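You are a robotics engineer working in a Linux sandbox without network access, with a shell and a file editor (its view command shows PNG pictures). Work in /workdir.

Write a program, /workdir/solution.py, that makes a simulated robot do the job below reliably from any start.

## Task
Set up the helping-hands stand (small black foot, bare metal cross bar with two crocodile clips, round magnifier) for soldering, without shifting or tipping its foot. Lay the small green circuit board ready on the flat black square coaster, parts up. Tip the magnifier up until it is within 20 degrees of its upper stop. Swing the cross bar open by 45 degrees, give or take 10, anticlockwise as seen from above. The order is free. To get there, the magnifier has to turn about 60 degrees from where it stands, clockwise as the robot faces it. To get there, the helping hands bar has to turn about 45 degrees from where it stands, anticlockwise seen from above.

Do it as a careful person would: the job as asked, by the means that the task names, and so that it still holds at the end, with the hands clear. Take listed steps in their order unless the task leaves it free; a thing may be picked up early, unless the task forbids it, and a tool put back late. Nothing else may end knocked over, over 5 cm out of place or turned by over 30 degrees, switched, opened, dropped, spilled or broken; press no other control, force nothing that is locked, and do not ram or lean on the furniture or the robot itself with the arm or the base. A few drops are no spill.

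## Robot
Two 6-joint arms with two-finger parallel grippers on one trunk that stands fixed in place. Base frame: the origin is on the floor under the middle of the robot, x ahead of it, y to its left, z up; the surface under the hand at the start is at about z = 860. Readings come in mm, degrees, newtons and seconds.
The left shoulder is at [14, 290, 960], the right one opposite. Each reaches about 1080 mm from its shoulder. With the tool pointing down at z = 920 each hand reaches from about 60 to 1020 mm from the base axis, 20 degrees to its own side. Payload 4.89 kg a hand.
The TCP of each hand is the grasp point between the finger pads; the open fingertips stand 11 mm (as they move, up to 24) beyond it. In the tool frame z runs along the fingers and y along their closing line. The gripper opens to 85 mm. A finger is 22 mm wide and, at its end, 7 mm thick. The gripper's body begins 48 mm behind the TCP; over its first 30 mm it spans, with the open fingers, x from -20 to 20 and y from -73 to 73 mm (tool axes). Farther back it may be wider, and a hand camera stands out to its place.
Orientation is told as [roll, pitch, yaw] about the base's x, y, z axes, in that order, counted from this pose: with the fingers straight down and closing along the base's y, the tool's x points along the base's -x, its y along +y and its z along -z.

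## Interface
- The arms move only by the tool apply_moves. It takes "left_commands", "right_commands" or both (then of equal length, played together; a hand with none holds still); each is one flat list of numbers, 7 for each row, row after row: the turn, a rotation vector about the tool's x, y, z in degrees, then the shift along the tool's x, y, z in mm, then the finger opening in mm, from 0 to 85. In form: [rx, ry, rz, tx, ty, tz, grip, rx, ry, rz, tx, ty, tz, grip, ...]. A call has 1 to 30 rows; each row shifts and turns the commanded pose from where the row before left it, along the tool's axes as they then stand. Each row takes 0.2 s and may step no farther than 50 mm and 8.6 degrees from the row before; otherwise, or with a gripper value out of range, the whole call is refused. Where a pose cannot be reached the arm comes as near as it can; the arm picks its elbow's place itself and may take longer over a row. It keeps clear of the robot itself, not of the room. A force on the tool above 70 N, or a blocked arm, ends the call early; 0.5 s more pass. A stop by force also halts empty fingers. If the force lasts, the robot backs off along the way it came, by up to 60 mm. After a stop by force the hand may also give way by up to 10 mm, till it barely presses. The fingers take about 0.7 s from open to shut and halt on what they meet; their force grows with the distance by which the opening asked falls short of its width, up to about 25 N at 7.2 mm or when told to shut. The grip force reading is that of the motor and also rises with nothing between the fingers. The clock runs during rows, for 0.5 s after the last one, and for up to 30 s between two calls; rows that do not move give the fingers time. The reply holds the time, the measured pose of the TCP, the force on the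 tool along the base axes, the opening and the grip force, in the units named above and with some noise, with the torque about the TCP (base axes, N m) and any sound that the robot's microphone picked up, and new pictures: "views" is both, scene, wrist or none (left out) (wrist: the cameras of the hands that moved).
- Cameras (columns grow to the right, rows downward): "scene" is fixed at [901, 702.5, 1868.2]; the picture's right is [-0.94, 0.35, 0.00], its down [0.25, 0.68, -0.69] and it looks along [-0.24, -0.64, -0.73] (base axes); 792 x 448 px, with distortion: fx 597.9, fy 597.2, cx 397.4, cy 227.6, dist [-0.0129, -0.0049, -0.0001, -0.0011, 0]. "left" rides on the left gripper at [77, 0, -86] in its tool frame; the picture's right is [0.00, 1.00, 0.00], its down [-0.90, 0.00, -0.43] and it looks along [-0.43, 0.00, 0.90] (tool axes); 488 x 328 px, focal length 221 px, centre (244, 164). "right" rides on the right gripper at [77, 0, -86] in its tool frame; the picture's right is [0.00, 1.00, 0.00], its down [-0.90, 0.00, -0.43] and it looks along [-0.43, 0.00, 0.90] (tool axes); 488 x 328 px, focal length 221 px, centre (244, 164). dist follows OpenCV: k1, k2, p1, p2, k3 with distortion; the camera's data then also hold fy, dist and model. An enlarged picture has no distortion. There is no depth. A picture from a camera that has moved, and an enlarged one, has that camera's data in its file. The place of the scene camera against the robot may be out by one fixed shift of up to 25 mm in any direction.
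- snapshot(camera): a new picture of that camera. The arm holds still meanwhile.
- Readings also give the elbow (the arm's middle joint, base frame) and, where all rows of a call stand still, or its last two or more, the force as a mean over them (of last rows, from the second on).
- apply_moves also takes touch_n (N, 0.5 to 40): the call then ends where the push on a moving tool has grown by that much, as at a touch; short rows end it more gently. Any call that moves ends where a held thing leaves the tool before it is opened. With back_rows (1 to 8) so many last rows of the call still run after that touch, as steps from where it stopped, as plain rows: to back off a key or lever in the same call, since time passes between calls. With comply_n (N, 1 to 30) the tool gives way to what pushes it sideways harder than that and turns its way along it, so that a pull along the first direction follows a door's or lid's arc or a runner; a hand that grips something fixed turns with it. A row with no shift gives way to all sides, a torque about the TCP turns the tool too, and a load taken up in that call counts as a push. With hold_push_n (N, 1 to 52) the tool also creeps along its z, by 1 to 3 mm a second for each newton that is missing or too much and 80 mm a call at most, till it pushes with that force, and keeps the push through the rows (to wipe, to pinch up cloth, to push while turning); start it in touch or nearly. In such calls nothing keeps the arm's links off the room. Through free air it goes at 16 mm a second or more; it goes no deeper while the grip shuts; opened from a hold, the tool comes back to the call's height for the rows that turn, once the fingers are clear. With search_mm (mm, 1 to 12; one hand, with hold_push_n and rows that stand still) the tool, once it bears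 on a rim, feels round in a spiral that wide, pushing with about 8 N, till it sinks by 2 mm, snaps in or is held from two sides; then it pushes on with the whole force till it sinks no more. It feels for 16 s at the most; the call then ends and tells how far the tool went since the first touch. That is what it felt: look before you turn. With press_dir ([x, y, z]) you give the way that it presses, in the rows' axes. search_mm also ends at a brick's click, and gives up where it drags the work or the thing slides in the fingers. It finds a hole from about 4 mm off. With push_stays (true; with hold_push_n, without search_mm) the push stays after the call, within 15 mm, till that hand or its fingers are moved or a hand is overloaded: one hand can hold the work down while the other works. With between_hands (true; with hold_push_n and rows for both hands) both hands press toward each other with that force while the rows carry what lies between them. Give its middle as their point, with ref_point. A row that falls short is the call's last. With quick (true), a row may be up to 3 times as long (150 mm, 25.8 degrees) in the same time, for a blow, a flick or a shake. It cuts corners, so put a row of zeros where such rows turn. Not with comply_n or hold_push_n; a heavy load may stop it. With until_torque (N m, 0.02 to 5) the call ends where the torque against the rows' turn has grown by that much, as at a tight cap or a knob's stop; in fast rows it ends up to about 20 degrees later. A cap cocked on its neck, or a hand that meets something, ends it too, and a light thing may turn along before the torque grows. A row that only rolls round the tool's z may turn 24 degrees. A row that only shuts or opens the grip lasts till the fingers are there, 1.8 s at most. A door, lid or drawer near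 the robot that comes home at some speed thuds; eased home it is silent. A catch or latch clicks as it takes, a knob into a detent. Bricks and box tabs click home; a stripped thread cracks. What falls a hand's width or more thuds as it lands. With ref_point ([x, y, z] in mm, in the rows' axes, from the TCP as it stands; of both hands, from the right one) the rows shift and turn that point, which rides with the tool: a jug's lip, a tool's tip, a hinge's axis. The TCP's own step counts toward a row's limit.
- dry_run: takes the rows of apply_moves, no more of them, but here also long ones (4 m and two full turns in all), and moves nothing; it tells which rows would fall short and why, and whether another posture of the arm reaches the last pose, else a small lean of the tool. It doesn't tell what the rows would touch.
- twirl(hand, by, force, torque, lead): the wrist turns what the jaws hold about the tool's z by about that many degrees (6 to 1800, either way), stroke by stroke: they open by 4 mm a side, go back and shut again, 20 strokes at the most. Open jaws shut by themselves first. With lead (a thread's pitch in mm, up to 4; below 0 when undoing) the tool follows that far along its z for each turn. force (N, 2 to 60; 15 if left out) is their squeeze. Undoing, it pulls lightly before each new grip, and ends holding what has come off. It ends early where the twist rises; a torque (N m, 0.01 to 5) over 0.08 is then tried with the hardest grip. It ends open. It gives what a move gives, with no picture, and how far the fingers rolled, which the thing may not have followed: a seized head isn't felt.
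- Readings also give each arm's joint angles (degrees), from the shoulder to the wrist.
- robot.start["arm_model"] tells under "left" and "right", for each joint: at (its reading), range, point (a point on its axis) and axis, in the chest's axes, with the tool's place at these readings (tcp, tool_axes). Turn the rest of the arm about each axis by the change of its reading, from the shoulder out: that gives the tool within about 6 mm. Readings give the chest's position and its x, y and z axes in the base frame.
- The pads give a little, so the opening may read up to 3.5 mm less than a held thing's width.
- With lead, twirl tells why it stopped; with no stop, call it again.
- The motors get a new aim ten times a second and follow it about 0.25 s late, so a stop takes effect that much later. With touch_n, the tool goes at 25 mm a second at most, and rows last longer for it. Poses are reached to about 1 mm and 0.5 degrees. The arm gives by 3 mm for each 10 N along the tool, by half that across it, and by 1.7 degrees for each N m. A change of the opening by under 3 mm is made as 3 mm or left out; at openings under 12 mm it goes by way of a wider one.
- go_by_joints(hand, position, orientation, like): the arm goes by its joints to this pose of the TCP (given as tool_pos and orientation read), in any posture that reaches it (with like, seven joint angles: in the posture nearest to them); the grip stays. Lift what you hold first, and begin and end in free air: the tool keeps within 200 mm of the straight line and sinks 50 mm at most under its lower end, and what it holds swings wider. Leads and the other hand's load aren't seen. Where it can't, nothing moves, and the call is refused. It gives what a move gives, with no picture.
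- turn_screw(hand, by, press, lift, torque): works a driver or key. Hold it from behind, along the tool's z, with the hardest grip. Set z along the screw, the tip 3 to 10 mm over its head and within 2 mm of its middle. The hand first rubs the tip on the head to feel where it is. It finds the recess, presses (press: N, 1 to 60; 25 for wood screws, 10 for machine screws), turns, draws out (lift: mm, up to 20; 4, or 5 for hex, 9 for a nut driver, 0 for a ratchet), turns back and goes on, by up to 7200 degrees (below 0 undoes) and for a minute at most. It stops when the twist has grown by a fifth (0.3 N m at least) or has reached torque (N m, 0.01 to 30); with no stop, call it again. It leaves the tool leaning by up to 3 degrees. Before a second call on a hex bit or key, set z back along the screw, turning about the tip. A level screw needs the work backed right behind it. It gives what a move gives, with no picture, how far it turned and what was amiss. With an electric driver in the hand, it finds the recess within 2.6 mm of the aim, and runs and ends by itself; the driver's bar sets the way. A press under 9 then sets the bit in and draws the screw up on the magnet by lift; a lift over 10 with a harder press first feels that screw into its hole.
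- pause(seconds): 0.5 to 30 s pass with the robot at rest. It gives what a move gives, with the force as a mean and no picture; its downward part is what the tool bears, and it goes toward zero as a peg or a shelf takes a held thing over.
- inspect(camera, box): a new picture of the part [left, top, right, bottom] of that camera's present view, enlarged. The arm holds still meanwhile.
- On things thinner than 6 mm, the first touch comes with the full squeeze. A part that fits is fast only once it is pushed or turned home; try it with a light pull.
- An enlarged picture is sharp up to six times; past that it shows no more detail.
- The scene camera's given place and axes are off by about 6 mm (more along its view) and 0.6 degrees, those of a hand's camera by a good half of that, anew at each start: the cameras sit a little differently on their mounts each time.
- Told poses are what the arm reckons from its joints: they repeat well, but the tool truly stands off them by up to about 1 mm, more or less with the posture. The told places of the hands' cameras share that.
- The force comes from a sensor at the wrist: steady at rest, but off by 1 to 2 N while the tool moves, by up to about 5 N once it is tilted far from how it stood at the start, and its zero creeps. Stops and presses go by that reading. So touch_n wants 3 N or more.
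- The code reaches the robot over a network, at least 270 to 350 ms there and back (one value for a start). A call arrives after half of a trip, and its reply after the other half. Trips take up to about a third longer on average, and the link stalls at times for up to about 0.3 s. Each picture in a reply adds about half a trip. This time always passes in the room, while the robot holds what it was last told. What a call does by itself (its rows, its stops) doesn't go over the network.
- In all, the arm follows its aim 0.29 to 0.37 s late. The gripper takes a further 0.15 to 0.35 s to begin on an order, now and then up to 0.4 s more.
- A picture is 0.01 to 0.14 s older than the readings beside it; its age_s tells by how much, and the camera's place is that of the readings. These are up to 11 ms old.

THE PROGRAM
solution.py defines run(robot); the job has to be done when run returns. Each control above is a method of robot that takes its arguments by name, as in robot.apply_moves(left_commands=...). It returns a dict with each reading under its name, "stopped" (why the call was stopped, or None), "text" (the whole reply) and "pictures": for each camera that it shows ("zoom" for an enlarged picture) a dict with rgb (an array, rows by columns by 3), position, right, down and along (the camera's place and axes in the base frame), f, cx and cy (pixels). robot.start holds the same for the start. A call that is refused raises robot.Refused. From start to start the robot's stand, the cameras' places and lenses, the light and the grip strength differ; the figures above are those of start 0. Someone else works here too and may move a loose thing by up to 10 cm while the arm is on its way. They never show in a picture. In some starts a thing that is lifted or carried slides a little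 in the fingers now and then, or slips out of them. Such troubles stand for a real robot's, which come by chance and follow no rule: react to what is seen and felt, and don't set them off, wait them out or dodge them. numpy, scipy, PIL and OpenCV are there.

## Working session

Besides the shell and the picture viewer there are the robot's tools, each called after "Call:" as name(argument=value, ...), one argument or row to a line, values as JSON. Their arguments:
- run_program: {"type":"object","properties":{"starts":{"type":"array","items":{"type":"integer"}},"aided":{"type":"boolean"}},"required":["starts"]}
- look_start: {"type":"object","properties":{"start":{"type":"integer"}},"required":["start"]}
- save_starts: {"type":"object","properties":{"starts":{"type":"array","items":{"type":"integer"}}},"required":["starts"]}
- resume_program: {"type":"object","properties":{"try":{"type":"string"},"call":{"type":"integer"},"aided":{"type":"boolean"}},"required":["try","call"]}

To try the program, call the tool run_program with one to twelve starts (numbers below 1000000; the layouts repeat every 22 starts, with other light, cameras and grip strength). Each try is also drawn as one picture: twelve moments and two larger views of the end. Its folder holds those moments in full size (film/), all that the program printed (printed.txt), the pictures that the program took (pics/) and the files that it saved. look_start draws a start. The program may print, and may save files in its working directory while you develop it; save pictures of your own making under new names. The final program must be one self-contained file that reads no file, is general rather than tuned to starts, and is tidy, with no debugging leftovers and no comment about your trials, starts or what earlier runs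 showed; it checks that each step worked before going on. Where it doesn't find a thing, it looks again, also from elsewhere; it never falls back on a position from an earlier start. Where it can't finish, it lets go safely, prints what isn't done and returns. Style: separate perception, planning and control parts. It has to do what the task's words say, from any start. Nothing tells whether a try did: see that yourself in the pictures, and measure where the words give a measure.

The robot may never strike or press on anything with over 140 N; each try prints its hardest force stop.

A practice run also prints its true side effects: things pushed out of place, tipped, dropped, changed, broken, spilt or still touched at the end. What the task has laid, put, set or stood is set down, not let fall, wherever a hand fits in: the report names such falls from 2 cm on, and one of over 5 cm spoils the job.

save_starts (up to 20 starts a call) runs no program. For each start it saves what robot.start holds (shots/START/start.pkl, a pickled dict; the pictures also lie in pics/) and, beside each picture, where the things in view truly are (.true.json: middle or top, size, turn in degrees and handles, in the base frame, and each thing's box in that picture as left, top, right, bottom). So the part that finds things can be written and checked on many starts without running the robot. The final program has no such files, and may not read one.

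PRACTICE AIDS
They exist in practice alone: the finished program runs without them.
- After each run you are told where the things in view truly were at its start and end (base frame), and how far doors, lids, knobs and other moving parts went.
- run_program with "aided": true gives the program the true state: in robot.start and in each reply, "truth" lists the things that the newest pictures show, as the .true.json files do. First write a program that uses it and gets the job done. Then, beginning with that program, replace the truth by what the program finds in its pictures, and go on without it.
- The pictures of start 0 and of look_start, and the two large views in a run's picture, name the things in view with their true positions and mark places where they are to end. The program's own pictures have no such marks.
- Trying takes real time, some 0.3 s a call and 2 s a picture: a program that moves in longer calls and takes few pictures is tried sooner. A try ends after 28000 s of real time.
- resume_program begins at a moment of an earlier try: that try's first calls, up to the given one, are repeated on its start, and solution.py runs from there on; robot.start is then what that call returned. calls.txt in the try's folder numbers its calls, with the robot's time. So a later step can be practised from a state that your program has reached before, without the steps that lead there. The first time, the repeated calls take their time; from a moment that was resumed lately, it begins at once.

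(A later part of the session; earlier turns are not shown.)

```bash
cd /workdir; cat > lib0.py <<'E'
import numpy as np, cv2, pickle
from scipy.spatial.transform import Rotation as Rot
R0=np.diag([-1.,1.,-1.])
def rpy2R(o): return Rot.from_euler('xyz',o,degrees=True).as_matrix()@R0
def R2rpy(R): return Rot.from_matrix(R@R0.T).as_euler('xyz',degrees=True)
def rot(axis,deg):
    a=np.array(axis,float); return Rot.from_rotvec(a/np.linalg.norm(a)*np.radians(deg)).as_matrix()
CAM_P=np.array([77.,0,-86.]); CAM_A=np.array([-0.43,0,0.903]); CAM_A/=np.linalg.norm(CAM_A)
class Arms:
    def __init__(s,robot):
        s.r=robot; s.last=robot.start; s.grip={h:float(np.clip(robot.start[h+'_gripper_width'],0,85)) for h in('left','right')}; s.n=0
    def pose(s,h): return np.array(s.last[h+'_tool_pos'],float), rpy2R(s.last[h+'_orientation'])
    def rows(s,h,way,grip,step,turn):
        p,R=s.pose(h); rows=[]
        for q,Q in way:
            q=np.array(q,float)
            rv=Rot.from_matrix(R.T@Q).as_rotvec()
            n=max(1,int(np.ceil(max(np.linalg.norm(q-p)/step,np.degrees(np.linalg.norm(rv))/turn))))
            d=(q-p)/n; dR=Rot.from_rotvec(rv/n).as_matrix()
            for i in range(n):
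                rows.append([*np.degrees(rv/n),*(R.T@d),grip]); R=R@dR
            p=q
        return rows
    def path(s,h,way,grip=None,step=35,turn=7,hold=0,**kw):
        if grip is not None: s.grip[h]=grip
        rows=s.rows(h,way,s.grip[h],step,turn)+[[0]*6+[s.grip[h]]]*hold
        for i in range(0,len(rows),30):
            s.last=s.r.apply_moves(**{h+'_commands':[float(x) for r in rows[i:i+30] for x in r]},**kw)
            if s.last['stopped']: print('STOP',s.last['stopped']); break
        p,R=s.pose(h)
        print(h,'t',s.last['clock'],'at',p,s.last[h+'_orientation'],'err',np.round(p-way[-1][0],1),'F',s.last[h+'_ft_force'],'T',s.last[h+'_wrist_torque'],'w',s.last[h+'_gripper_width'],s.last[h+'_grip_force'])
        return s.last
    def move(s,h,p,R=None,**kw): return s.path(h,[(p,s.pose(h)[1] if R is None else R)],**kw)
    def setgrip(s,h,g,n=1,**kw):
        s.grip[h]=g
        s.last=s.r.apply_moves(**{h+'_commands':[0,0,0,0,0,0,float(g)]*n},**kw)
        print(h,'grip',s.last[h+'_gripper_width'],s.last[h+'_grip_force'],'F',s.last[h+'_ft_force'],'T',s.last[h+'_wrist_torque'])
    def dry(s,h,p,R):
        rows=s.rows(h,[(p,R)],s.grip[h],200,30)
        t=s.r.dry_run(**{h+'_commands':[float(x) for r in rows for x in r]})
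        return t
def proj(pic,P):
    d=np.asarray(P,float)-pic['position']; z=d@pic['along']
    return np.stack([pic['cx']+pic['f']*(d@pic['right'])/z,pic['cy']+pic.get('fy',pic['f'])*(d@pic['down'])/z],-1)
def viewpose(target,R,dist):
    return np.array(target,float)-R@(CAM_P+CAM_A*dist)
def truth(rep,name):
    for t in rep.get('truth',[]):
        if t['name']==name: return t
E
cat > solution.py <<'E'
import sys; sys.path.insert(0,'/workdir')
from lib0 import *
def run(robot):
    A=Arms(robot)
    print(type(robot.start['truth']), str(robot.start['truth'])[:500])
    def shot(h,target,half):
        r=robot.snapshot(camera=h); pic=r['pictures'][h]
        u=proj(pic,target); k=half*pic['f']/np.linalg.norm(np.array(target)-pic['position'])
        box=[max(0,u[0]-k),max(0,u[1]-k),min(488,u[0]+k),min(328,u[1]+k)]
        z=robot.inspect(camera=h,box=[int(b) for b in box])
        print({k:(v if k!='rgb' else v.shape) for k,v in z['pictures']['zoom'].items()})
        return r
    S=[843,-60,950]
    R=rpy2R([0,0,0])
    A.move('right',[600,-100,1180],R)
    A.move('right',[760,-60,1080],R); r=shot('right',S,110); print(r['text'])
    A.move('right',[900,-60,1120],rpy2R([0,0,0])); shot('right',S,110)
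    A.move('right',[730,-60,1060],rpy2R([0,-20,0])); shot('right',S,110)
    A.move('right',[740,-60,990],rpy2R([0,-45,0])); shot('right',S,110)
    A.move('right',[740,-100,1050],rpy2R([0,0,0]));
    A.move('right',[740,-130,960],rpy2R([0,0,0])); shot('right',[725,-130,865],60)
    A.move('right',[740,-100,1150],rpy2R([0,0,0]));
    A.move('right',[520,-200,1180],rpy2R([0,0,0]));
    A.move('left',[700,80,1200],rpy2R([0,0,0]))
    A.move('left',[843,40,1100],rpy2R([0,0,-80])); shot('left',S,110)
    A.move('left',[843,50,1030],rpy2R([0,-20,-90])); shot('left',S,110)
    A.move('left',[780,40,1050],rpy2R([0,-20,-50])); shot('left',S,110)
E
```

```text
(no output)
```

Call:
run_program(
  starts=[0],
  aided=true,
)

```text
start 0: the program ran to its end; ended at 34 s after 29 calls; force stops 0; side effects: none; picture: runs/003_start0/film.png
truly, at the start (base frame, mm): green circuit board middle [725.0, -130.0, 867.0], turned -90.0 degrees; circuit board coaster middle [872.0, 53.0, 861.0], turned -57.0 degrees; magnifier middle [850.0, -32.0, 992.0], turned to -0.0 degrees (shut -40.0, open 70.0); helping hands bar middle [842.0, -81.0, 942.0], turned to 0.0 degrees (shut -90.0, open 90.0); laptop lid middle [678.0, -373.0, 985.0], turned to 101.8 degrees (shut 0.0, open 135.0); ctrl key middle [525.0, -244.0, 871.0], slid to -0.0 (shut 0.0, open 1.0); shift key middle [544.0, -254.0, 871.0], slid to -0.0 (shut 0.0, open 1.0); fn key middle [524.0, -266.0, 871.0], slid to -0.0 (shut 0.0, open 1.0); caps key middle [564.0, -249.0, 871.0], slid to -0.0 (shut 0.0, open 1.0); rig wire middle [588.0, -52.0, 916.0]; tab key middle [583.0, -247.0, 871.0], slid to -0.0 (shut 0.0, open 1.0); menu key middle [524.0, -285.0, 871.0], slid to -0.0 (shut 0.0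, open 1.0); z key middle [544.0, -285.0, 871.0], slid to -0.0 (shut 0.0, open 1.0); a key middle [563.0, -276.0, 871.0], slid to -0.0 (shut 0.0, open 1.0); q key middle [583.0, -271.0, 871.0], slid to -0.0 (shut 0.0, open 1.0); tick key middle [603.0, -242.0, 871.0], slid to -0.0 (shut 0.0, open 1.0)
truly, at the end (base frame, mm): green circuit board middle [725.0, -130.0, 867.0], turned -90.0 degrees; circuit board coaster middle [872.0, 53.0, 861.0], turned -57.0 degrees; magnifier middle [850.0, -32.0, 992.0], turned to -0.0 degrees (shut -40.0, open 70.0); helping hands bar middle [842.0, -81.0, 942.0], turned to 0.0 degrees (shut -90.0, open 90.0); crocodile clip jaw middle [821.0, -31.0, 919.0], turned to -0.0 degrees (shut 0.0, open 25.0); rig wire middle [731.0, 66.0, 901.0]; crocodile clip middle [827.0, -36.0, 919.0], turned to -0.0 degrees (shut -50.0, open 50.0); encoder wire middle [737.0, 80.0, 887.0]; motor shaft middle [785.0, 64.0, 872.0], turned to -0.0 degrees (shut 0.0, open 360.0); crocodile clip jaw middle [854.0, -94.0, 953.0], turned to -0.0 degrees (shut 0.0, open 25.0); gear motor middle [750.0, 78.0, 872.0], turned -115.0 degrees; crocodile clip middle [853.0, -100.0, 948.0], turned to -0.0 degrees (shut -50.0, open 50.0); fume extractor switch middle [795.0, 199.0, 949.0], turned to -12.0 degrees (shut -12.0, open 12.0); sleeve offcut middle [799.0, -11.0, 861.0], turned -45.0 degrees; rig wire middle [698.0, 81.0, 872.0]; motor driver board middle [677.0, 4.0, 882.0], turned -102.0 degrees
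truly, parts that move: magnifier turns from -40 (shut) to 70 (open) degrees: -0 at the start, -0 to -0 on the way, -0 at the end; helping hands bar turns from -90 (shut) to 90 (open) degrees: 0 at the start, 0 to 0 on the way, 0 at the end; laptop lid turns from 0 (shut) to 135 (open) degrees: 101.8 at the start, 101.8 to 101.8 on the way, 101.8 at the end; ctrl key slides from 0 (shut) to 1 (open) mm: -0 at the start, -0 to -0 on the way, -0 at the end; shift key slides from 0 (shut) to 1 (open) mm: -0 at the start, -0 to -0 on the way, -0 at the end; fn key slides from 0 (shut) to 1 (open) mm: -0 at the start, -0 to -0 on the way, -0 at the end; caps key slides from 0 (shut) to 1 (open) mm: -0 at the start, -0 to -0 on the way, -0 at the end; tab key slides from 0 (shut) to 1 (open) mm: -0 at the start, -0 to -0 on the way, -0 at the end
cy': 114.8, 'age_s': 0.03, 'rgb': (328, 488, 3)}
right t 11.6 at [739.1 -59.2 990.7] [-0.2, -44.9, 0.2] err [-0.9  0.8  0.7] F [-1.2, -0.3, -0.5] T [0.12, -0.16, -0.03] w 85.1 0.1
{'position': array([624.1, -59.4, 997.3]), 'right': array([ 0.0012,  1.    , -0.0044]), 'down': array([0.3355, 0.0037, 0.942 ]), 'along': array([ 0.942 , -0.0027, -0.3355]), 'f': 334.5, 'cx': 244.8, 'cy': 120.9, 'age_s': 0.039, 'rgb': (328, 488, 3)}
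right t 14.8 at [ 740.2 -100.2 1050. ] [0.1, -0.1, -0.2] err [ 0.2 -0.2  0. ] F [0.2, 1.0, 0.3] T [-0.12, 0.02, -0.02] w 85.1 0.0
right t 16.3 at [ 739.7 -130.3  959.4] [0.0, 0.0, 0.3] err [-0.3 -0.3 -0.6] F [0.2, 0.4, 0.5] T [-0.03, 0.0, -0.01] w 85.1 0.0
{'position': array([ 663.2, -130.6, 1045.3]), 'right': array([-0.0042,  1.    , -0.001 ]), 'down': array([0.9016, 0.0042, 0.4325]), 'along': array([ 4.325e-01,  9.000e-04, -9.016e-01]), 'f': 522.2, 'cx': 242.8, 'cy': 226.5, 'age_s': 0.048, 'rgb': (328, 488, 3)}
right t 19.4 at [ 740.6 -100.2 1150.3] [0.1, 0.1, -0.2] err [ 0.6 -0.2  0.3] F [0.0, 0.2, -0.1] T [-0.01, -0.01, -0.03] w 85.1 0.1
right t 21.6 at [ 519.6 -200.4 1179.2] [0.0, -0.1, -0.2] err [-0.4 -0.4 -0.8] F [0.4, 0.6, 0.4] T [-0.07, 0.04, -0.01] w 85.1 0.0
left t 24.2 at [ 699.    79.7 1199.7] [0.0, 0.1, 0.0] err [-1.  -0.3 -0.3] F [-0.4, 0.0, 0.2] T [0.0, -0.05, 0.0] w 85.1 0.1
left t 26.7 at [ 788.4   55.9 1136.5] [0.2, -0.3, -50.1] err [-54.6  15.9  36.5] F [-0.1, 0.2, -0.5] T [-0.01, 0.0, 0.01] w 85.1 0.1
{'position': array([ 738.7,  115.6, 1221.8]), 'right': array([0.7671, 0.6415, 0.0035]), 'down': array([ 0.5765, -0.6916,  0.435 ]), 'along': array([ 0.2814, -0.3317, -0.9004]), 'f': 507.6, 'cx': 295.6, 'cy': 68.8, 'age_s': 0.047, 'rgb': (328, 488, 3)}
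left t 29.9 at [ 842.9   49.6 1030. ] [-0.1, -20.0, -90.0] err [-0.1 -0.4  0. ] F [1.3, -0.2, 0.2] T [0.04, 0.17, -0.07] w 85.1 0.1
{'position': array([ 843.5,  152.2, 1084. ]), 'right': array([ 1.e+00, -6.e-04, -9.e-04]), 'down': array([ 3.000e-04, -7.008e-01,  7.134e-01]), 'along': array([-0.0011, -0.7134, -0.7008]), 'f': 374.1, 'cx': 245.7, 'cy': 84.5, 'age_s': 0.042, 'rgb': (328, 488, 3)}
left t 32.9 at [ 779.9   40.7 1049.2] [0.0, -20.2, -49.7] err [-0.1  0.7 -0.8] F [1.2, -1.1, -0.7] T [0.16, 0.12, -0.02] w 85.1 0.1
{'position': array([ 714.7,  119.2, 1103.5]), 'right': array([0.7653, 0.6437, 0.001 ]), 'down': array([ 0.4495, -0.5354,  0.7151]), 'along': array([ 0.4608, -0.5468, -0.699 ]), 'f': 401.0, 'cx': 271.2, 'cy': 97.9, 'age_s': 0.043, 'rgb': (328, 488, 3)}
```

```bash
cd /workdir; ls runs/003_start0 runs/003_start0/pics; cat runs/003_start0/calls.txt | cut -c1-200; head -c 5000 runs/003_start0/printed.txt
cat > mont.py <<'E'
import sys,cv2,glob,numpy as np
def mont(files,out,cols=3,scale=1.0):
    ims=[cv2.imread(f) for f in files]
    if scale!=1: ims=[cv2.resize(i,None,fx=scale,fy=scale,interpolation=cv2.INTER_CUBIC) for i in ims]
    H=max(i.shape[0] for i in ims);W=max(i.shape[1] for i in ims)
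    rows=-(-len(ims)//cols); M=np.zeros((rows*H,cols*W,3),np.uint8)
    for k,(i,f) in enumerate(zip(ims,files)):
        y,x=k//cols*H,k%cols*W; M[y:y+i.shape[0],x:x+i.shape[1]]=i
        cv2.putText(M,f.split('/')[-1][:-4],(x+3,y+14),0,.5,(0,255,255),1)
    cv2.imwrite(out,M)
if __name__=='__main__':
    mont(sys.argv[4:],sys.argv[1],int(sys.argv[2]),float(sys.argv[3]))
E
python3 mont.py v/a.png 3 1 runs/003_start0/pics/*zoom*.png
```

```text
runs/003_start0:
calls.txt
film
film.png
pics
printed.txt
solution.py

runs/003_start0/pics:
000_left.json
000_left.png
000_right.json
000_right.png
000_scene.json
000_scene.png
003_right.json
003_right.png
004_zoom.json
004_zoom.png
007_right.json
007_right.png
008_zoom.json
008_zoom.png
010_right.json
010_right.png
011_zoom.json
011_zoom.png
014_right.json
014_right.png
015_zoom.json
015_zoom.png
018_right.json
018_right.png
020_zoom.json
020_zoom.png
027_left.json
027_left.png
028_zoom.json
028_zoom.png
030_left.json
030_left.png
031_zoom.json
031_zoom.png
034_left.json
034_left.png
035_zoom.json
035_zoom.png
1 1.6 s apply_moves
2 3.7 s apply_moves
3 4.0 s snapshot
4 4.4 s inspect
5 6.3 s apply_moves
6 6.6 s snapshot
7 7.0 s inspect
8 9.0 s apply_moves
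9 9.3 s snapshot
10 9.7 s inspect
11 11.6 s apply_moves
12 11.9 s snapshot
13 12.3 s inspect
14 14.8 s apply_moves
15 16.3 s apply_moves
16 16.6 s snapshot
17 17.1 s inspect
18 19.4 s apply_moves
19 21.6 s apply_moves
20 24.2 s apply_moves
21 26.7 s apply_moves
22 27.0 s snapshot
23 27.4 s inspect
24 29.9 s apply_moves
25 30.1 s snapshot
26 30.6 s inspect
27 32.9 s apply_moves
28 33.2 s snapshot
29 33.6 s inspect
<class 'list'> [{'name': 'green circuit board', 'centre': [725.0, -130.0, 867.0], 'size': [80.0, 55.0, 15.0], 'yaw': -90.0, 'tilt': 0, 'foot_top_z': [860.0, 875.0]}, {'name': 'circuit board coaster', 'centre': [872.0, 53.0, 861.0], 'size': [92.0, 92.0, 3.0], 'yaw': -57.0, 'tilt': 0, 'foot_top_z': [860.0, 863.0]}, {'name': 'magnifier', 'centre': [850.0, -32.0, 992.0], 'moves': 'turns', 'axis': [0.99, -0.14, 0.0], 'pivot': [846.0, -62.0, 964.0], 'now': -0.0, 'shut_open': [-40.0, 70.0]}, {'name': 'helping hands b
right t 1.6 at [ 600.3  -99.8 1180. ] [-0.2, 0.1, 0.0] err [0.3 0.2 0. ] F [-0.1, -0.2, 0.4] T [0.05, -0.04, -0.03] w 85.1 0.0
right t 3.7 at [ 759.7  -60.  1080.5] [0.0, -0.2, 0.0] err [-0.3  0.   0.5] F [0.1, 0.2, 0.3] T [-0.02, -0.01, -0.02] w 85.1 0.0
{'position': array([ 682.5,  -60.1, 1166. ]), 'right': array([0.0015, 1.    , 0.0012]), 'down': array([ 0.9003, -0.0019,  0.4351]), 'along': array([ 4.351e-01,  4.000e-04, -9.003e-01]), 'f': 401.0, 'cx': 244.9, 'cy': 88.8, 'age_s': 0.043, 'rgb': (328, 488, 3)}
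taken
right t 6.3 at [ 815.3  -60.4 1096.2] [0.3, -0.2, 0.0] err [-84.7  -0.4 -23.8] F [0.0, 0.4, 0.3] T [-0.04, 0.01, -0.03] w 85.1 0.1
{'position': array([ 738.1,  -61. , 1181.8]), 'right': array([0.0023, 1.    , 0.0058]), 'down': array([ 0.9012, -0.0046,  0.4335]), 'along': array([ 0.4335,  0.0042, -0.9012]), 'f': 380.0, 'cx': 244.9, 'cy': 173.4, 'age_s': 0.055, 'rgb': (328, 488, 3)}
right t 9.0 at [ 730.3  -60.4 1059.3] [0.1, -20.0, 0.0] err [ 0.3 -0.4 -0.7] F [-0.5, 0.0, -0.8] T [0.02, -0.11, -0.05] w 85.1 0.1
{'position': array([ 628.5,  -60.1, 1114.2]), 'right': array([1.5e-03, 1.0e+00, 2.0e-04]), 'down': array([ 0.7013, -0.0012,  0.7129]), 'along': array([ 0.7129, -0.0009, -0.7013]), 'f': 403.2, 'cx': 244.0, 'cy': 114.8, 'age_s': 0.03, 'rgb': (328, 488, 3)}
right t 11.6 at [739.1 -59.2 990.7] [-0.2, -44.9, 0.2] err [-0.9  0.8  0.7] F [-1.2, -0.3, -0.5] T [0.12, -0.16, -0.03] w 85.1 0.1
{'position': array([624.1, -59.4, 997.3]), 'right': array([ 0.0012,  1.    , -0.0044]), 'down': array([0.3355, 0.0037, 0.942 ]), 'along': array([ 0.942 , -0.0027, -0.3355]), 'f': 334.5, 'cx': 244.8, 'cy': 120.9, 'age_s': 0.039, 'rgb': (328, 488, 3)}
right t 14.8 at [ 740.2 -100.2 1050. ] [0.1, -0.1, -0.2] err [ 0.2 -0.2  0. ] F [0.2, 1.0, 0.3] T [-0.12, 0.02, -0.02] w 85.1 0.0
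right t 16.3 at [ 739.7 -130.3  959.4] [0.0, 0.0, 0.3] err [-0.3 -0.3 -0.6] F [0.2, 0.4, 0.5] T [-0.03, 0.0, -0.01] w 85.1 0.0
{'position': array([ 663.2, -130.6, 1045.3]), 'right': array([-0.0042,  1.    , -0.001 ]), 'down': array([0.9016, 0.0042, 0.4325]), 'along': array([ 4.325e-01,  9.000e-04, -9.016e-01]), 'f': 522.2, 'cx': 242.8, 'cy': 226.5, 'age_s': 0.048, 'rgb': (328, 488, 3)}
right t 19.4 at [ 740.6 -100.2 1150.3] [0.1, 0.1, -0.2] err [ 0.6 -0.2  0.3] F [0.0, 0.2, -0.1] T [-0.01, -0.01, -0.03] w 85.1 0.1
right t 21.6 at [ 519.6 -200.4 1179.2] [0.0, -0.1, -0.2] err [-0.4 -0.4 -0.8] F [0.4, 0.6, 0.4] T [-0.07, 0.04, -0.01] w 85.1 0.0
left t 24.2 at [ 699.    79.7 1199.7] [0.0, 0.1, 0.0] err [-1.  -0.3 -0.3] F [-0.4, 0.0, 0.2] T [0.0, -0.05, 0.0] w 85.1 0.1
left t 26.7 at [ 788.4   55.9 1136.5] [0.2, -0.3, -50.1] err [-54.6  15.9  36.5] F [-0.1, 0.2, -0.5] T [-0.01, 0.0, 0.01] w 85.1 0.1
{'position': array([ 738.7,  115.6, 1221.8]), 'right': array([0.7671, 0.6415, 0.0035]), 'down': array([ 0.5765, -0.6916,  0.435 ]), 'along': array([ 0.2814, -0.3317, -0.9004]), 'f': 507.6, 'cx': 295.6, 'cy': 68.8, 'age_s': 0.047, 'rgb': (328, 488, 3)}
left t 29.9 at [ 842.9   49.6 1030. ] [-0.1, -20.0, -90.0] err [-0.1 -0.4  0. ] F [1.3, -0.2, 0.2] T [0.04, 0.17, -0.07] w 85.1 0.1
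{'position': array([ 843.5,  152.2, 1084. ]), 'right': array([ 1.e+00, -6.e-04, -9.e-04]), 'down': array([ 3.000e-04, -7.008e-01,  7.134e-01]), 'along': array([-0.0011, -0.7134, -0.7008]), 'f': 374.1, 'cx': 245.7, 'cy': 84.5, 'age_s': 0.042, 'rgb': (328, 488, 3)}
left t 32.9 at [ 779.9   40.7 1049.2] [0.0, -20.2, -49.7] err [-0.1  0.7 -0.8] F [1.2, -1.1, -0.7] T [0.16, 0.12, -0.02] w 85.1 0.1
{'position': array([ 714.7,  119.2, 1103.5]), 'right': array([0.7653, 0.6437, 0.001 ]), 'down': array([ 0.4495, -0.5354,  0.7151]), 'along': array([ 0.4608, -0.5468, -0.699 ]), 'f': 401.0, 'cx': 271.2, 'cy': 97.9, 'age_s': 0.043, 'rgb': (328, 488, 3)}
```

View /workdir/v/a.png

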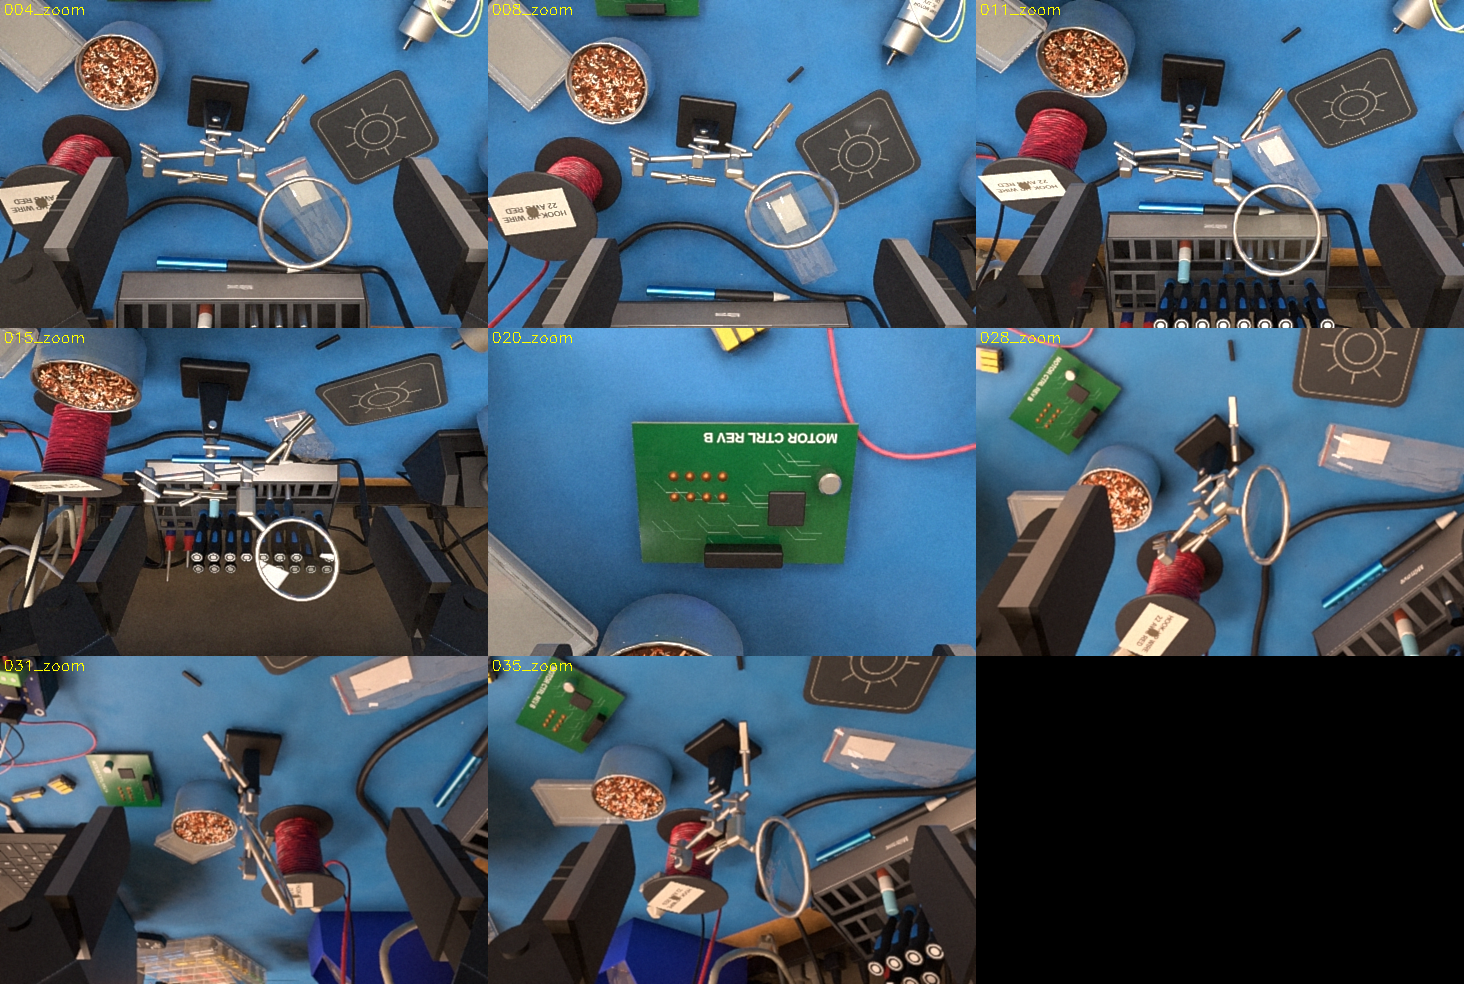

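```bash
cd /workdir; python3 -c "
import cv2,numpy as np
d='runs/003_start0/pics/'
ims=[cv2.resize(cv2.imread(d+f+'_zoom.png')[::-1,::-1][:, 80:420],None,fx=2.2,fy=2.2,interpolation=cv2.INTER_CUBIC) for f in ('008','015','031','035')]
cv2.imwrite('v/a.png',np.vstack([np.hstack(ims[:2]),np.hstack(ims[2:])]))
"
```

```text
(no output)
```

View /workdir/v/a.png

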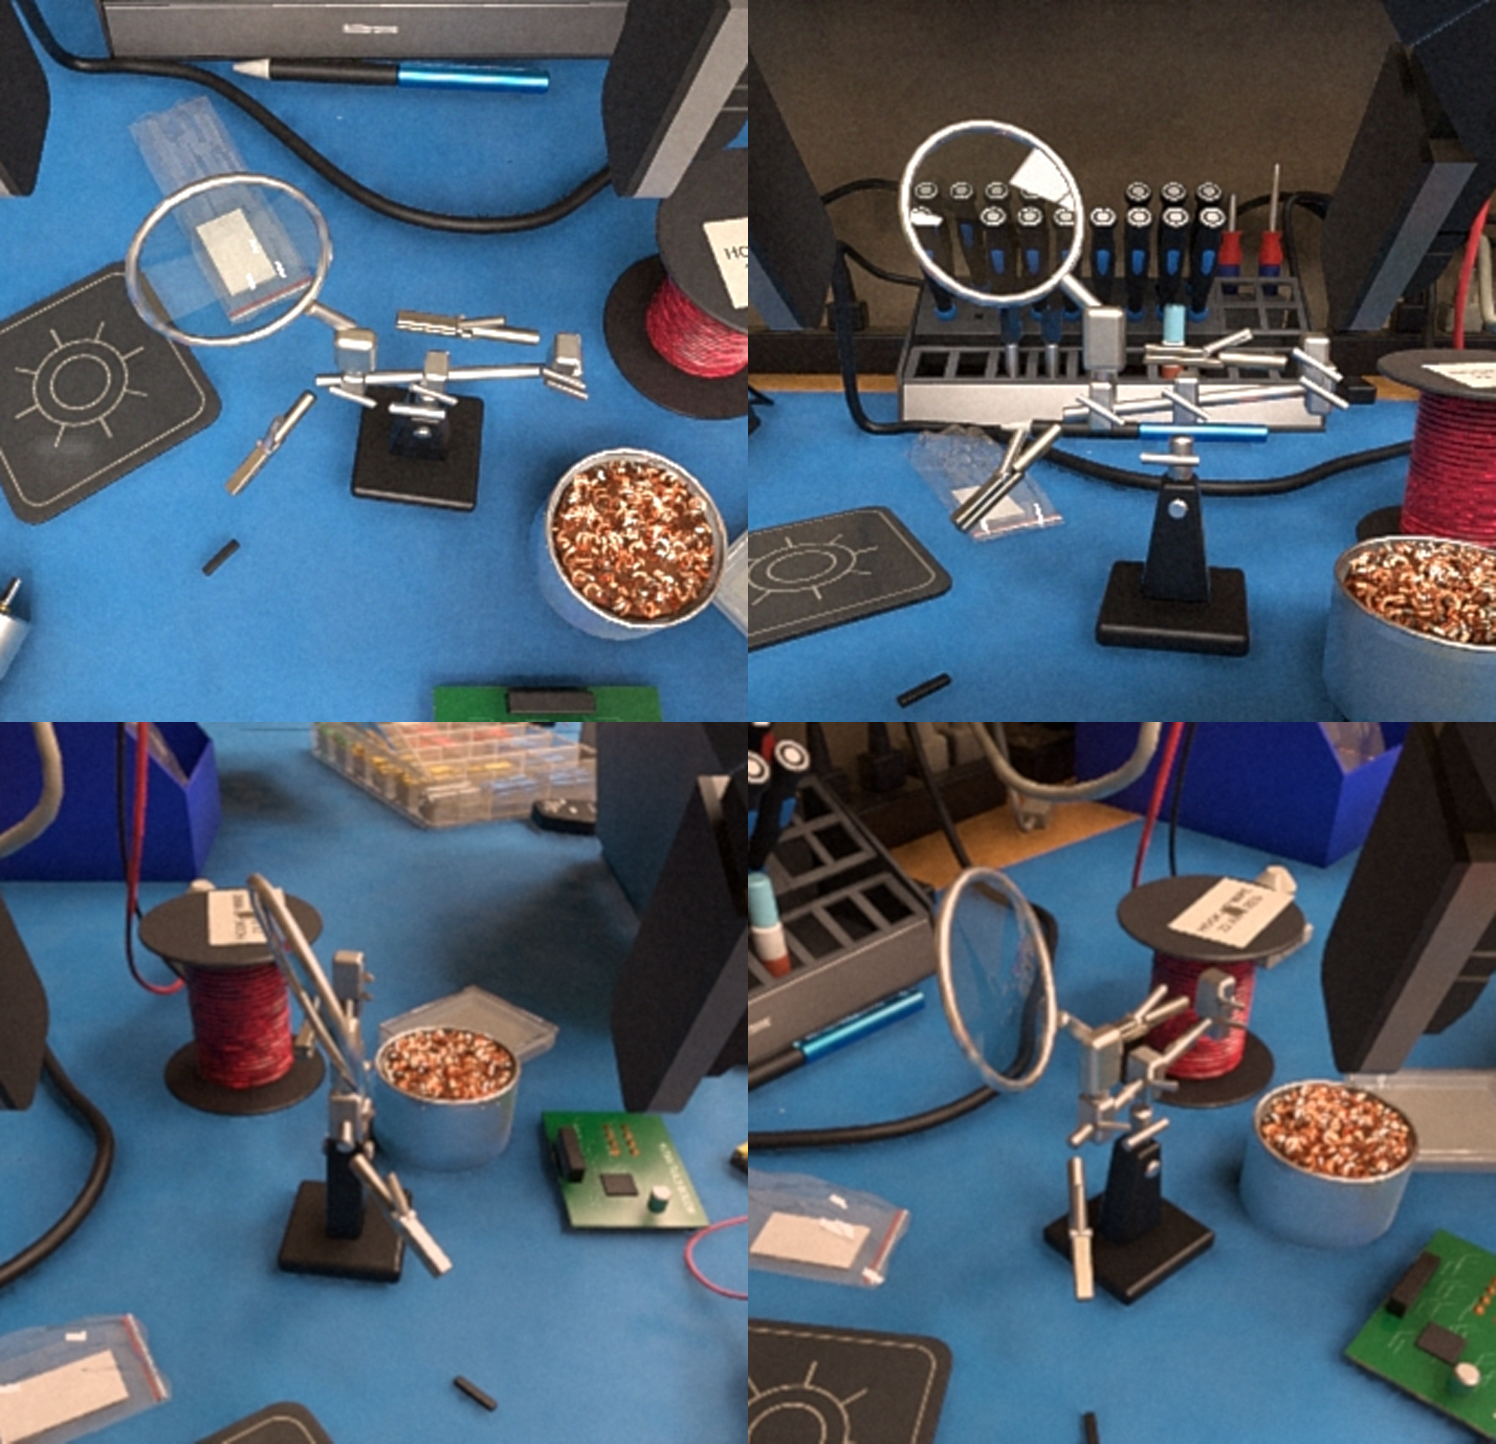

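View /workdir/runs/003_start0/film.png

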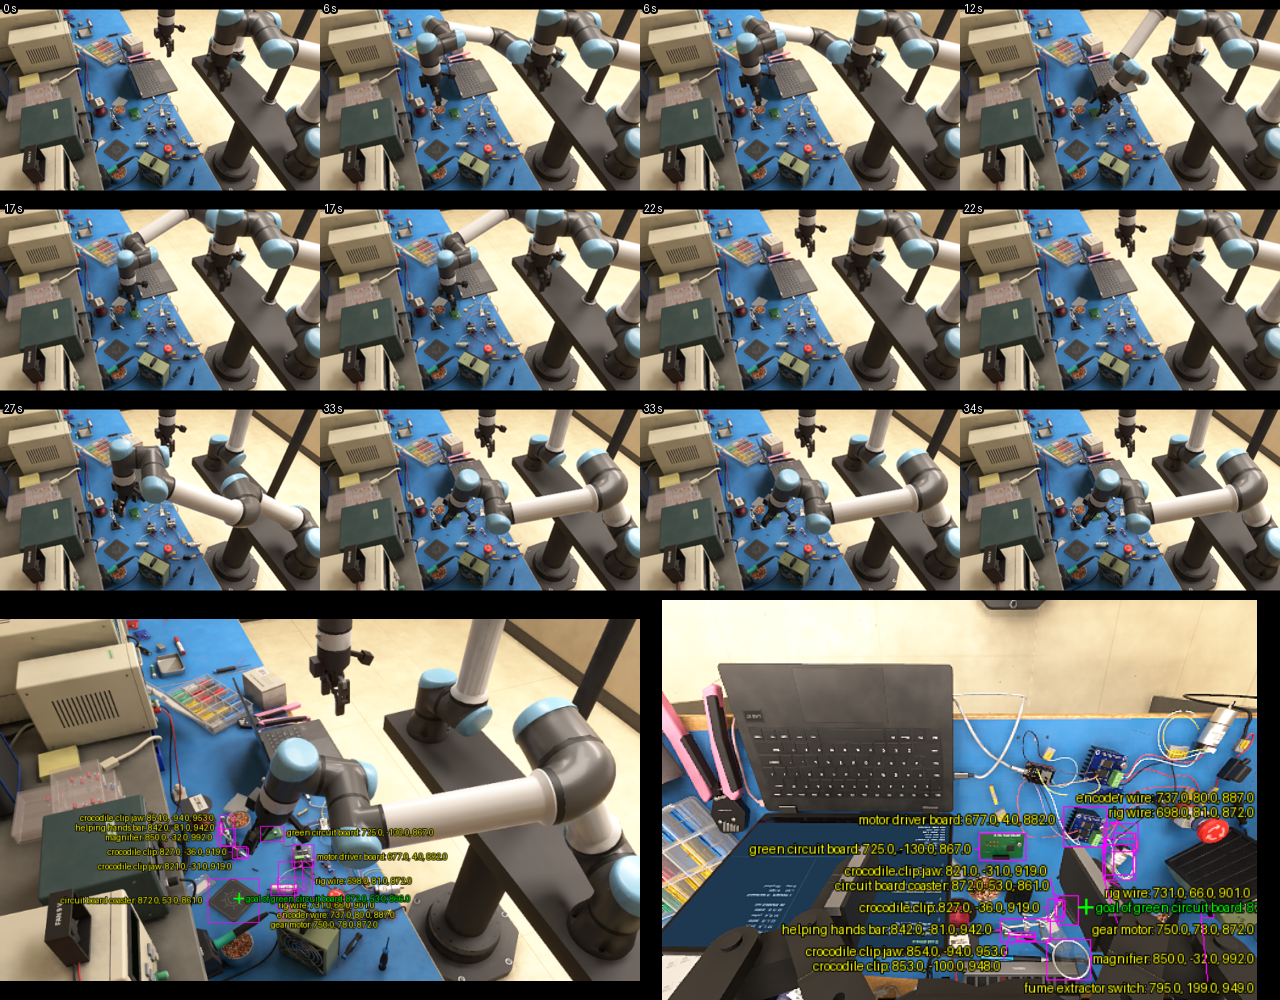

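```bash
cd /workdir; cat > dev.py <<'E'
import numpy as np,cv2,json,glob,pickle
def load(f):
    p=json.load(open(f[:-4]+'.json'))
    for k in('position','right','down','along','dist'):
        if k in p: p[k]=np.array(p[k],float)
    p['rgb']=cv2.imread(f)[...,::-1].copy(); return p
def ray(p,u):
    d=p['along']+p['right']*(u[0]-p['cx'])/p['f']+p['down']*(u[1]-p['cy'])/p.get('fy',p['f']); return d/np.linalg.norm(d)
def proj(pic,P):
    d=np.asarray(P,float)-pic['position']; z=d@pic['along']
    return np.stack([pic['cx']+pic['f']*(d@pic['right'])/z,pic['cy']+pic.get('fy',pic['f'])*(d@pic['down'])/z],-1)
def tri(obs):
    A=np.zeros((3,3));b=np.zeros(3)
    for p,u in obs:
        d=ray(p,u);M=np.eye(3)-np.outer(d,d);A+=M;b+=M@p['position']
    X=np.linalg.solve(A,b)
    return X,[round(float(np.linalg.norm(np.cross(X-p['position'],ray(p,u)))),1) for p,u in obs]
def onz(p,u,z):
    d=ray(p,u); return p['position']+d*(z-p['position'][2])/d[2]
E
cat > t1.py <<'E'
from dev import *
d='runs/003_start0/pics/'
P=[load(d+f+'_zoom.png') for f in ('008','015','031','035')]
def U(k,X,Y):
    X-=748*(k%2);Y-=722*(k//2)
    return P[k],(487-(80+(X+.5)/2.2-.5),327-((Y+.5)/2.2-.5))
pts={'ringc':[(0,229,258),(1,992,213),(3,996,978)],
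'stem_ring':[(0,310,308),(1,1063,278),(3,1062,1018)],
'magblock_top':[(0,355,338),(1,1104,313),(3,1100,1040)],
'barL':[(0,317,382),(1,1064,414),(3,1072,1142)],
'endblock_top':[(0,568,339),(1,1316,341),(2,347,958),(3,1216,975)],
'midblock_top':[(0,436,356),(1,1185,381),(3,1142,1052)],
'screw':[(0,423,433),(1,1178,508),(3,1153,1168)],
'clip1tip':[(0,232,490),(1,957,525),(2,440,1272),(3,1084,1297)],
'clip1root':[(0,311,394),(1,1056,427),(2,357,1158),(3,1076,1160)],
'clip2tip':[(0,397,321),(1,1147,354)],
'clip2root':[(0,538,337),(1,1286,359),(3,1186,1002)],
'foot_FL':[(0,352,492),(1,1097,622),(2,404,1262),(3,1130,1288)],
'foot_FR':[(0,477,505),(1,1250,632),(3,1214,1236)],
'foot_BL':[(0,365,388),(1,1115,563),(2,279,1254),(3,1044,1234)],
'foot_BR':[(0,482,397),(1,1243,570)],
'bowl':[(0,637,538),(2,447,1062),(3,1337,1127)],
'spooltop':[(2,232,920),(3,1212,917)],
}
for n,o in pts.items():
    X,e=tri([U(*a) for a in o]); print(n,X.round(1),e)
# ring fit
from scipy.optimize import least_squares
from scipy.spatial.transform import Rotation as Rot
rim={0:[(130,270),(328,245),(232,176),(225,342),(160,205),(300,195),(300,305),(155,325)],1:[(905,200),(1080,222),(982,124),(1002,302)],3:[(975,872),(1020,1086),(940,940),(1053,1020)],2:[(260,878)]}
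def res(x):
    n=np.array([np.cos(x[3])*np.cos(x[4]),np.cos(x[3])*np.sin(x[4]),np.sin(x[3])]);a=np.cross(n,[0,0,1]);a/=np.linalg.norm(a);b=np.cross(n,a)
    t=np.linspace(0,2*np.pi,2000)[:,None];C=x[:3]+x[5]*(a*np.cos(t)+b*np.sin(t));r=[]
    for k,l in rim.items():
        for q in l:
            p,u=U(k,*q);r.append(np.linalg.norm(proj(p,C)-u,axis=1).min())
    return np.array(r)
s=least_squares(res,[858,-20,1000,-.4,0,28],diff_step=1e-4);print(s.x[:3],np.degrees(s.x[3:5]),s.x[5],s.fun.round(1))
E
python3 t1.py
```

```text
ringc [853.8 -26.4 992.2] [0.6, 1.0, 1.5]
stem_ring [848.7 -47.  973.7] [0.8, 0.6, 1.3]
magblock_top [844.2 -59.2 963.4] [0.8, 0.2, 0.8]
barL [843.6 -46.9 932.7] [1.1, 0.5, 1.4]
endblock_top [ 845.9 -123.8  956.5] [0.9, 1.5, 1.2, 0.7]
midblock_top [846.9 -85.  943.6] [0.6, 1.5, 1.9]
screw [835.9 -82.6 904. ] [0.9, 0.2, 0.9]
clip1tip [816.  -18.2 907.9] [2.2, 0.9, 2.6, 0.4]
clip1root [841.3 -45.1 929.5] [1.6, 0.8, 2.2, 0.3]
clip2tip [856.3 -72.8 948.6] [0.4, 0.4]
clip2root [ 850.9 -116.1  948.3] [0.3, 0.3, 0.3]
foot_FL [824.5 -58.  871.5] [1.6, 1.4, 2.4, 1.3]
foot_FR [ 819.3 -104.2  867.9] [0.9, 1.7, 1.9]
foot_BL [869.2 -63.7 867.9] [2.4, 0.9, 4.4, 1.9]
foot_BR [ 862.8 -110.1  867.6] [0.3, 0.3]
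bowl [ 802.  -155.3  896.4] [2.2, 2.4, 0.2]
spooltop [ 896.7 -207.6  934.4] [2.1, 2.1]
[851.7938981  -27.25244949 992.53592373] [-21.05840087  20.22402135] 26.465200954140823 [0.5 0.1 1.8 1.3 0.8 1.9 0.2 1.9 1.6 0.5 2.2 1.7 0.9 1.9 1.8 0.9 3.8]
```

```bash
cd /workdir; cat > kin.py <<'E'
import numpy as np,pickle
from scipy.spatial.transform import Rotation as Rot
from lib0 import *
class Kin:
    def __init__(s,start,h):
        m=start['arm_model'][h]; C=np.array(start['chest axes']).T; o=np.array(start['chest position'])
        k=[i for i,a in enumerate(m['axis']) if np.linalg.norm(a)>.5]; s.k=k
        s.at=np.array(m['at'])[k]; s.rng=np.array(m['range'])[k]
        s.pt=np.array(m['point'])[k]@C.T+o; s.ax=np.array(m['axis'])[k]@C.T; s.ax/=np.linalg.norm(s.ax,axis=1)[:,None]
        s.tcp=C@m['tcp']+o; s.R=C@np.array(m['tool_axes']).T
    def fk(s,q):
        R=np.eye(3);t=np.zeros(3);P=[];A=[]
        for a,p,d in zip(s.ax,s.pt,np.radians(q-s.at)):
            P.append(R@p+t);A.append(R@a)
            Q=Rot.from_rotvec(a*d).as_matrix(); t=t+R@(p-Q@p); R=R@Q
        return R@s.tcp+t,R@s.R,np.array(P),np.array(A)
    def ik(s,p,R,q=None):
        q=s.at.copy() if q is None else q.copy()
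        for i in range(80):
            x,Q,P,A=s.fk(q); e=np.r_[p-x,300*Rot.from_matrix(R@Q.T).as_rotvec()]
            if np.linalg.norm(e)<.2: break
            J=np.vstack([np.cross(A,x-P).T,300*A.T])
            d=np.degrees(J.T@np.linalg.solve(J@J.T+400*np.eye(6),e)); d*=min(1,15/np.abs(d).max())
            q=np.clip(q+d,s.rng[:,0],s.rng[:,1])
        return q,np.linalg.norm(e)
if __name__=='__main__':
    st=pickle.load(open('shots/0/start.pkl','rb'))
    np.set_printoptions(precision=1,suppress=True)
    for h in('left','right'):
        K=Kin(st,h); print(np.linalg.norm(np.diff(np.vstack([K.pt,K.tcp]),axis=0),axis=1))
    K=Kin(st,'right')
    for p,o in (([815,-60,1096],[0,0,0]),([830,-10,975],[0,-60,0]),([830,-50,1000],[0,-60,0]),([830,-10,975],[0,-45,0])):
        q,e=K.ik(np.array(p,float),rpy2R(o));print(q,e);print(K.fk(q)[2])
E
python3 kin.py
```

```text
[138.  444.7 392.  127.  141.5 142. ]
[138.  444.8 392.1 127.1 141.4 142. ]
[16.3 61.8  2.  63.3 90.  16.3] 5.745683380341511
[[  60.  -419.9  960.1]
 [  21.4 -287.4  960.1]
 [ 417.7 -308.3 1160.9]
 [ 755.4 -209.8 1333.9]
 [ 719.8  -87.8 1333.9]
 [ 815.   -60.1 1233. ]]
[ 25.1  47.6  79.3 184.4 111.5  13.2] 0.17124721041304425
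[[  60.  -419.9  960.1]
 [   1.6 -294.9  960.1]
 [ 341.2 -280.7 1246.9]
 [ 625.4 -147.9 1011.7]
 [ 571.6  -32.8 1011.7]
 [ 706.9  -10.1 1046. ]]
[ 21.9  43.1  83.5 184.8 108.9  11.4] 0.11679972494709819
[[  60.  -419.9  960.1]
 [   8.5 -291.9  960.1]
 [ 327.  -305.  1270.3]
 [ 618.7 -187.6 1036.1]
 [ 571.3  -69.7 1036.1]
 [ 706.9  -50.  1071. ]]
[ 23.8  44.   74.6 161.  106.6  17.3] 0.01662399895985146
[[  60.  -419.9  960.1]
 [   4.4 -293.6  960.1]
 [ 327.3 -294.7 1266. ]
 [ 642.5 -155.9 1078.6]
 [ 591.3  -39.6 1078.6]
 [ 729.5  -10.  1075.4]]
```

```bash
cd /workdir; cat >> lib0.py <<'E'
def toolR(az,lean,spin=0):
    return rot([0,0,1],az)@rot([0,1,0],-lean)@rot([0,0,1],spin)@R0
def state(robot,tag=''):
    r=robot.snapshot(camera='scene')
    m=truth(r,'magnifier');h=truth(r,'helping hands bar')
    print(tag,'MAG',m and (m['now'],m['centre'],m['pivot'],m['axis']),'BAR',h and (h['now'],h['centre'],h['pivot'],h['axis']))
    return r
E
cat > solution.py <<'E'
import sys; sys.path.insert(0,'/workdir')
from lib0 import *
def run(robot):
    A=Arms(robot)
    piv=np.array([846,-62,964.]);ax=np.array([.99,-.14,0]);b=np.array([.14,.99,0]);Z=np.array([0,0,1.])
    R=toolR(-15,45)
    def at(th):
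        a=np.radians(43+th); rad=b*np.cos(a)+Z*np.sin(a); tan=-b*np.sin(a)+Z*np.cos(a)
        return piv+rad*43-tan*32-ax*16-R[:,2]*13
    A.move('left',[650,40,1150],R,grip=0)
    A.move('left',at(-15)-R[:,2]*50,R,views='wrist')
    A.move('left',at(-15),R,step=15,views='wrist'); state(robot)
    for th in range(-5,61,10):
        A.path('left',[(at(t),R) for t in (th-5,th)],step=2,hold=2,views='wrist'); state(robot,th)
    A.move('left',at(50),R,step=5)
    A.move('left',at(50)-R[:,2]*60,R,step=15,views='wrist'); state(robot)
E
```

```text
(no output)
```

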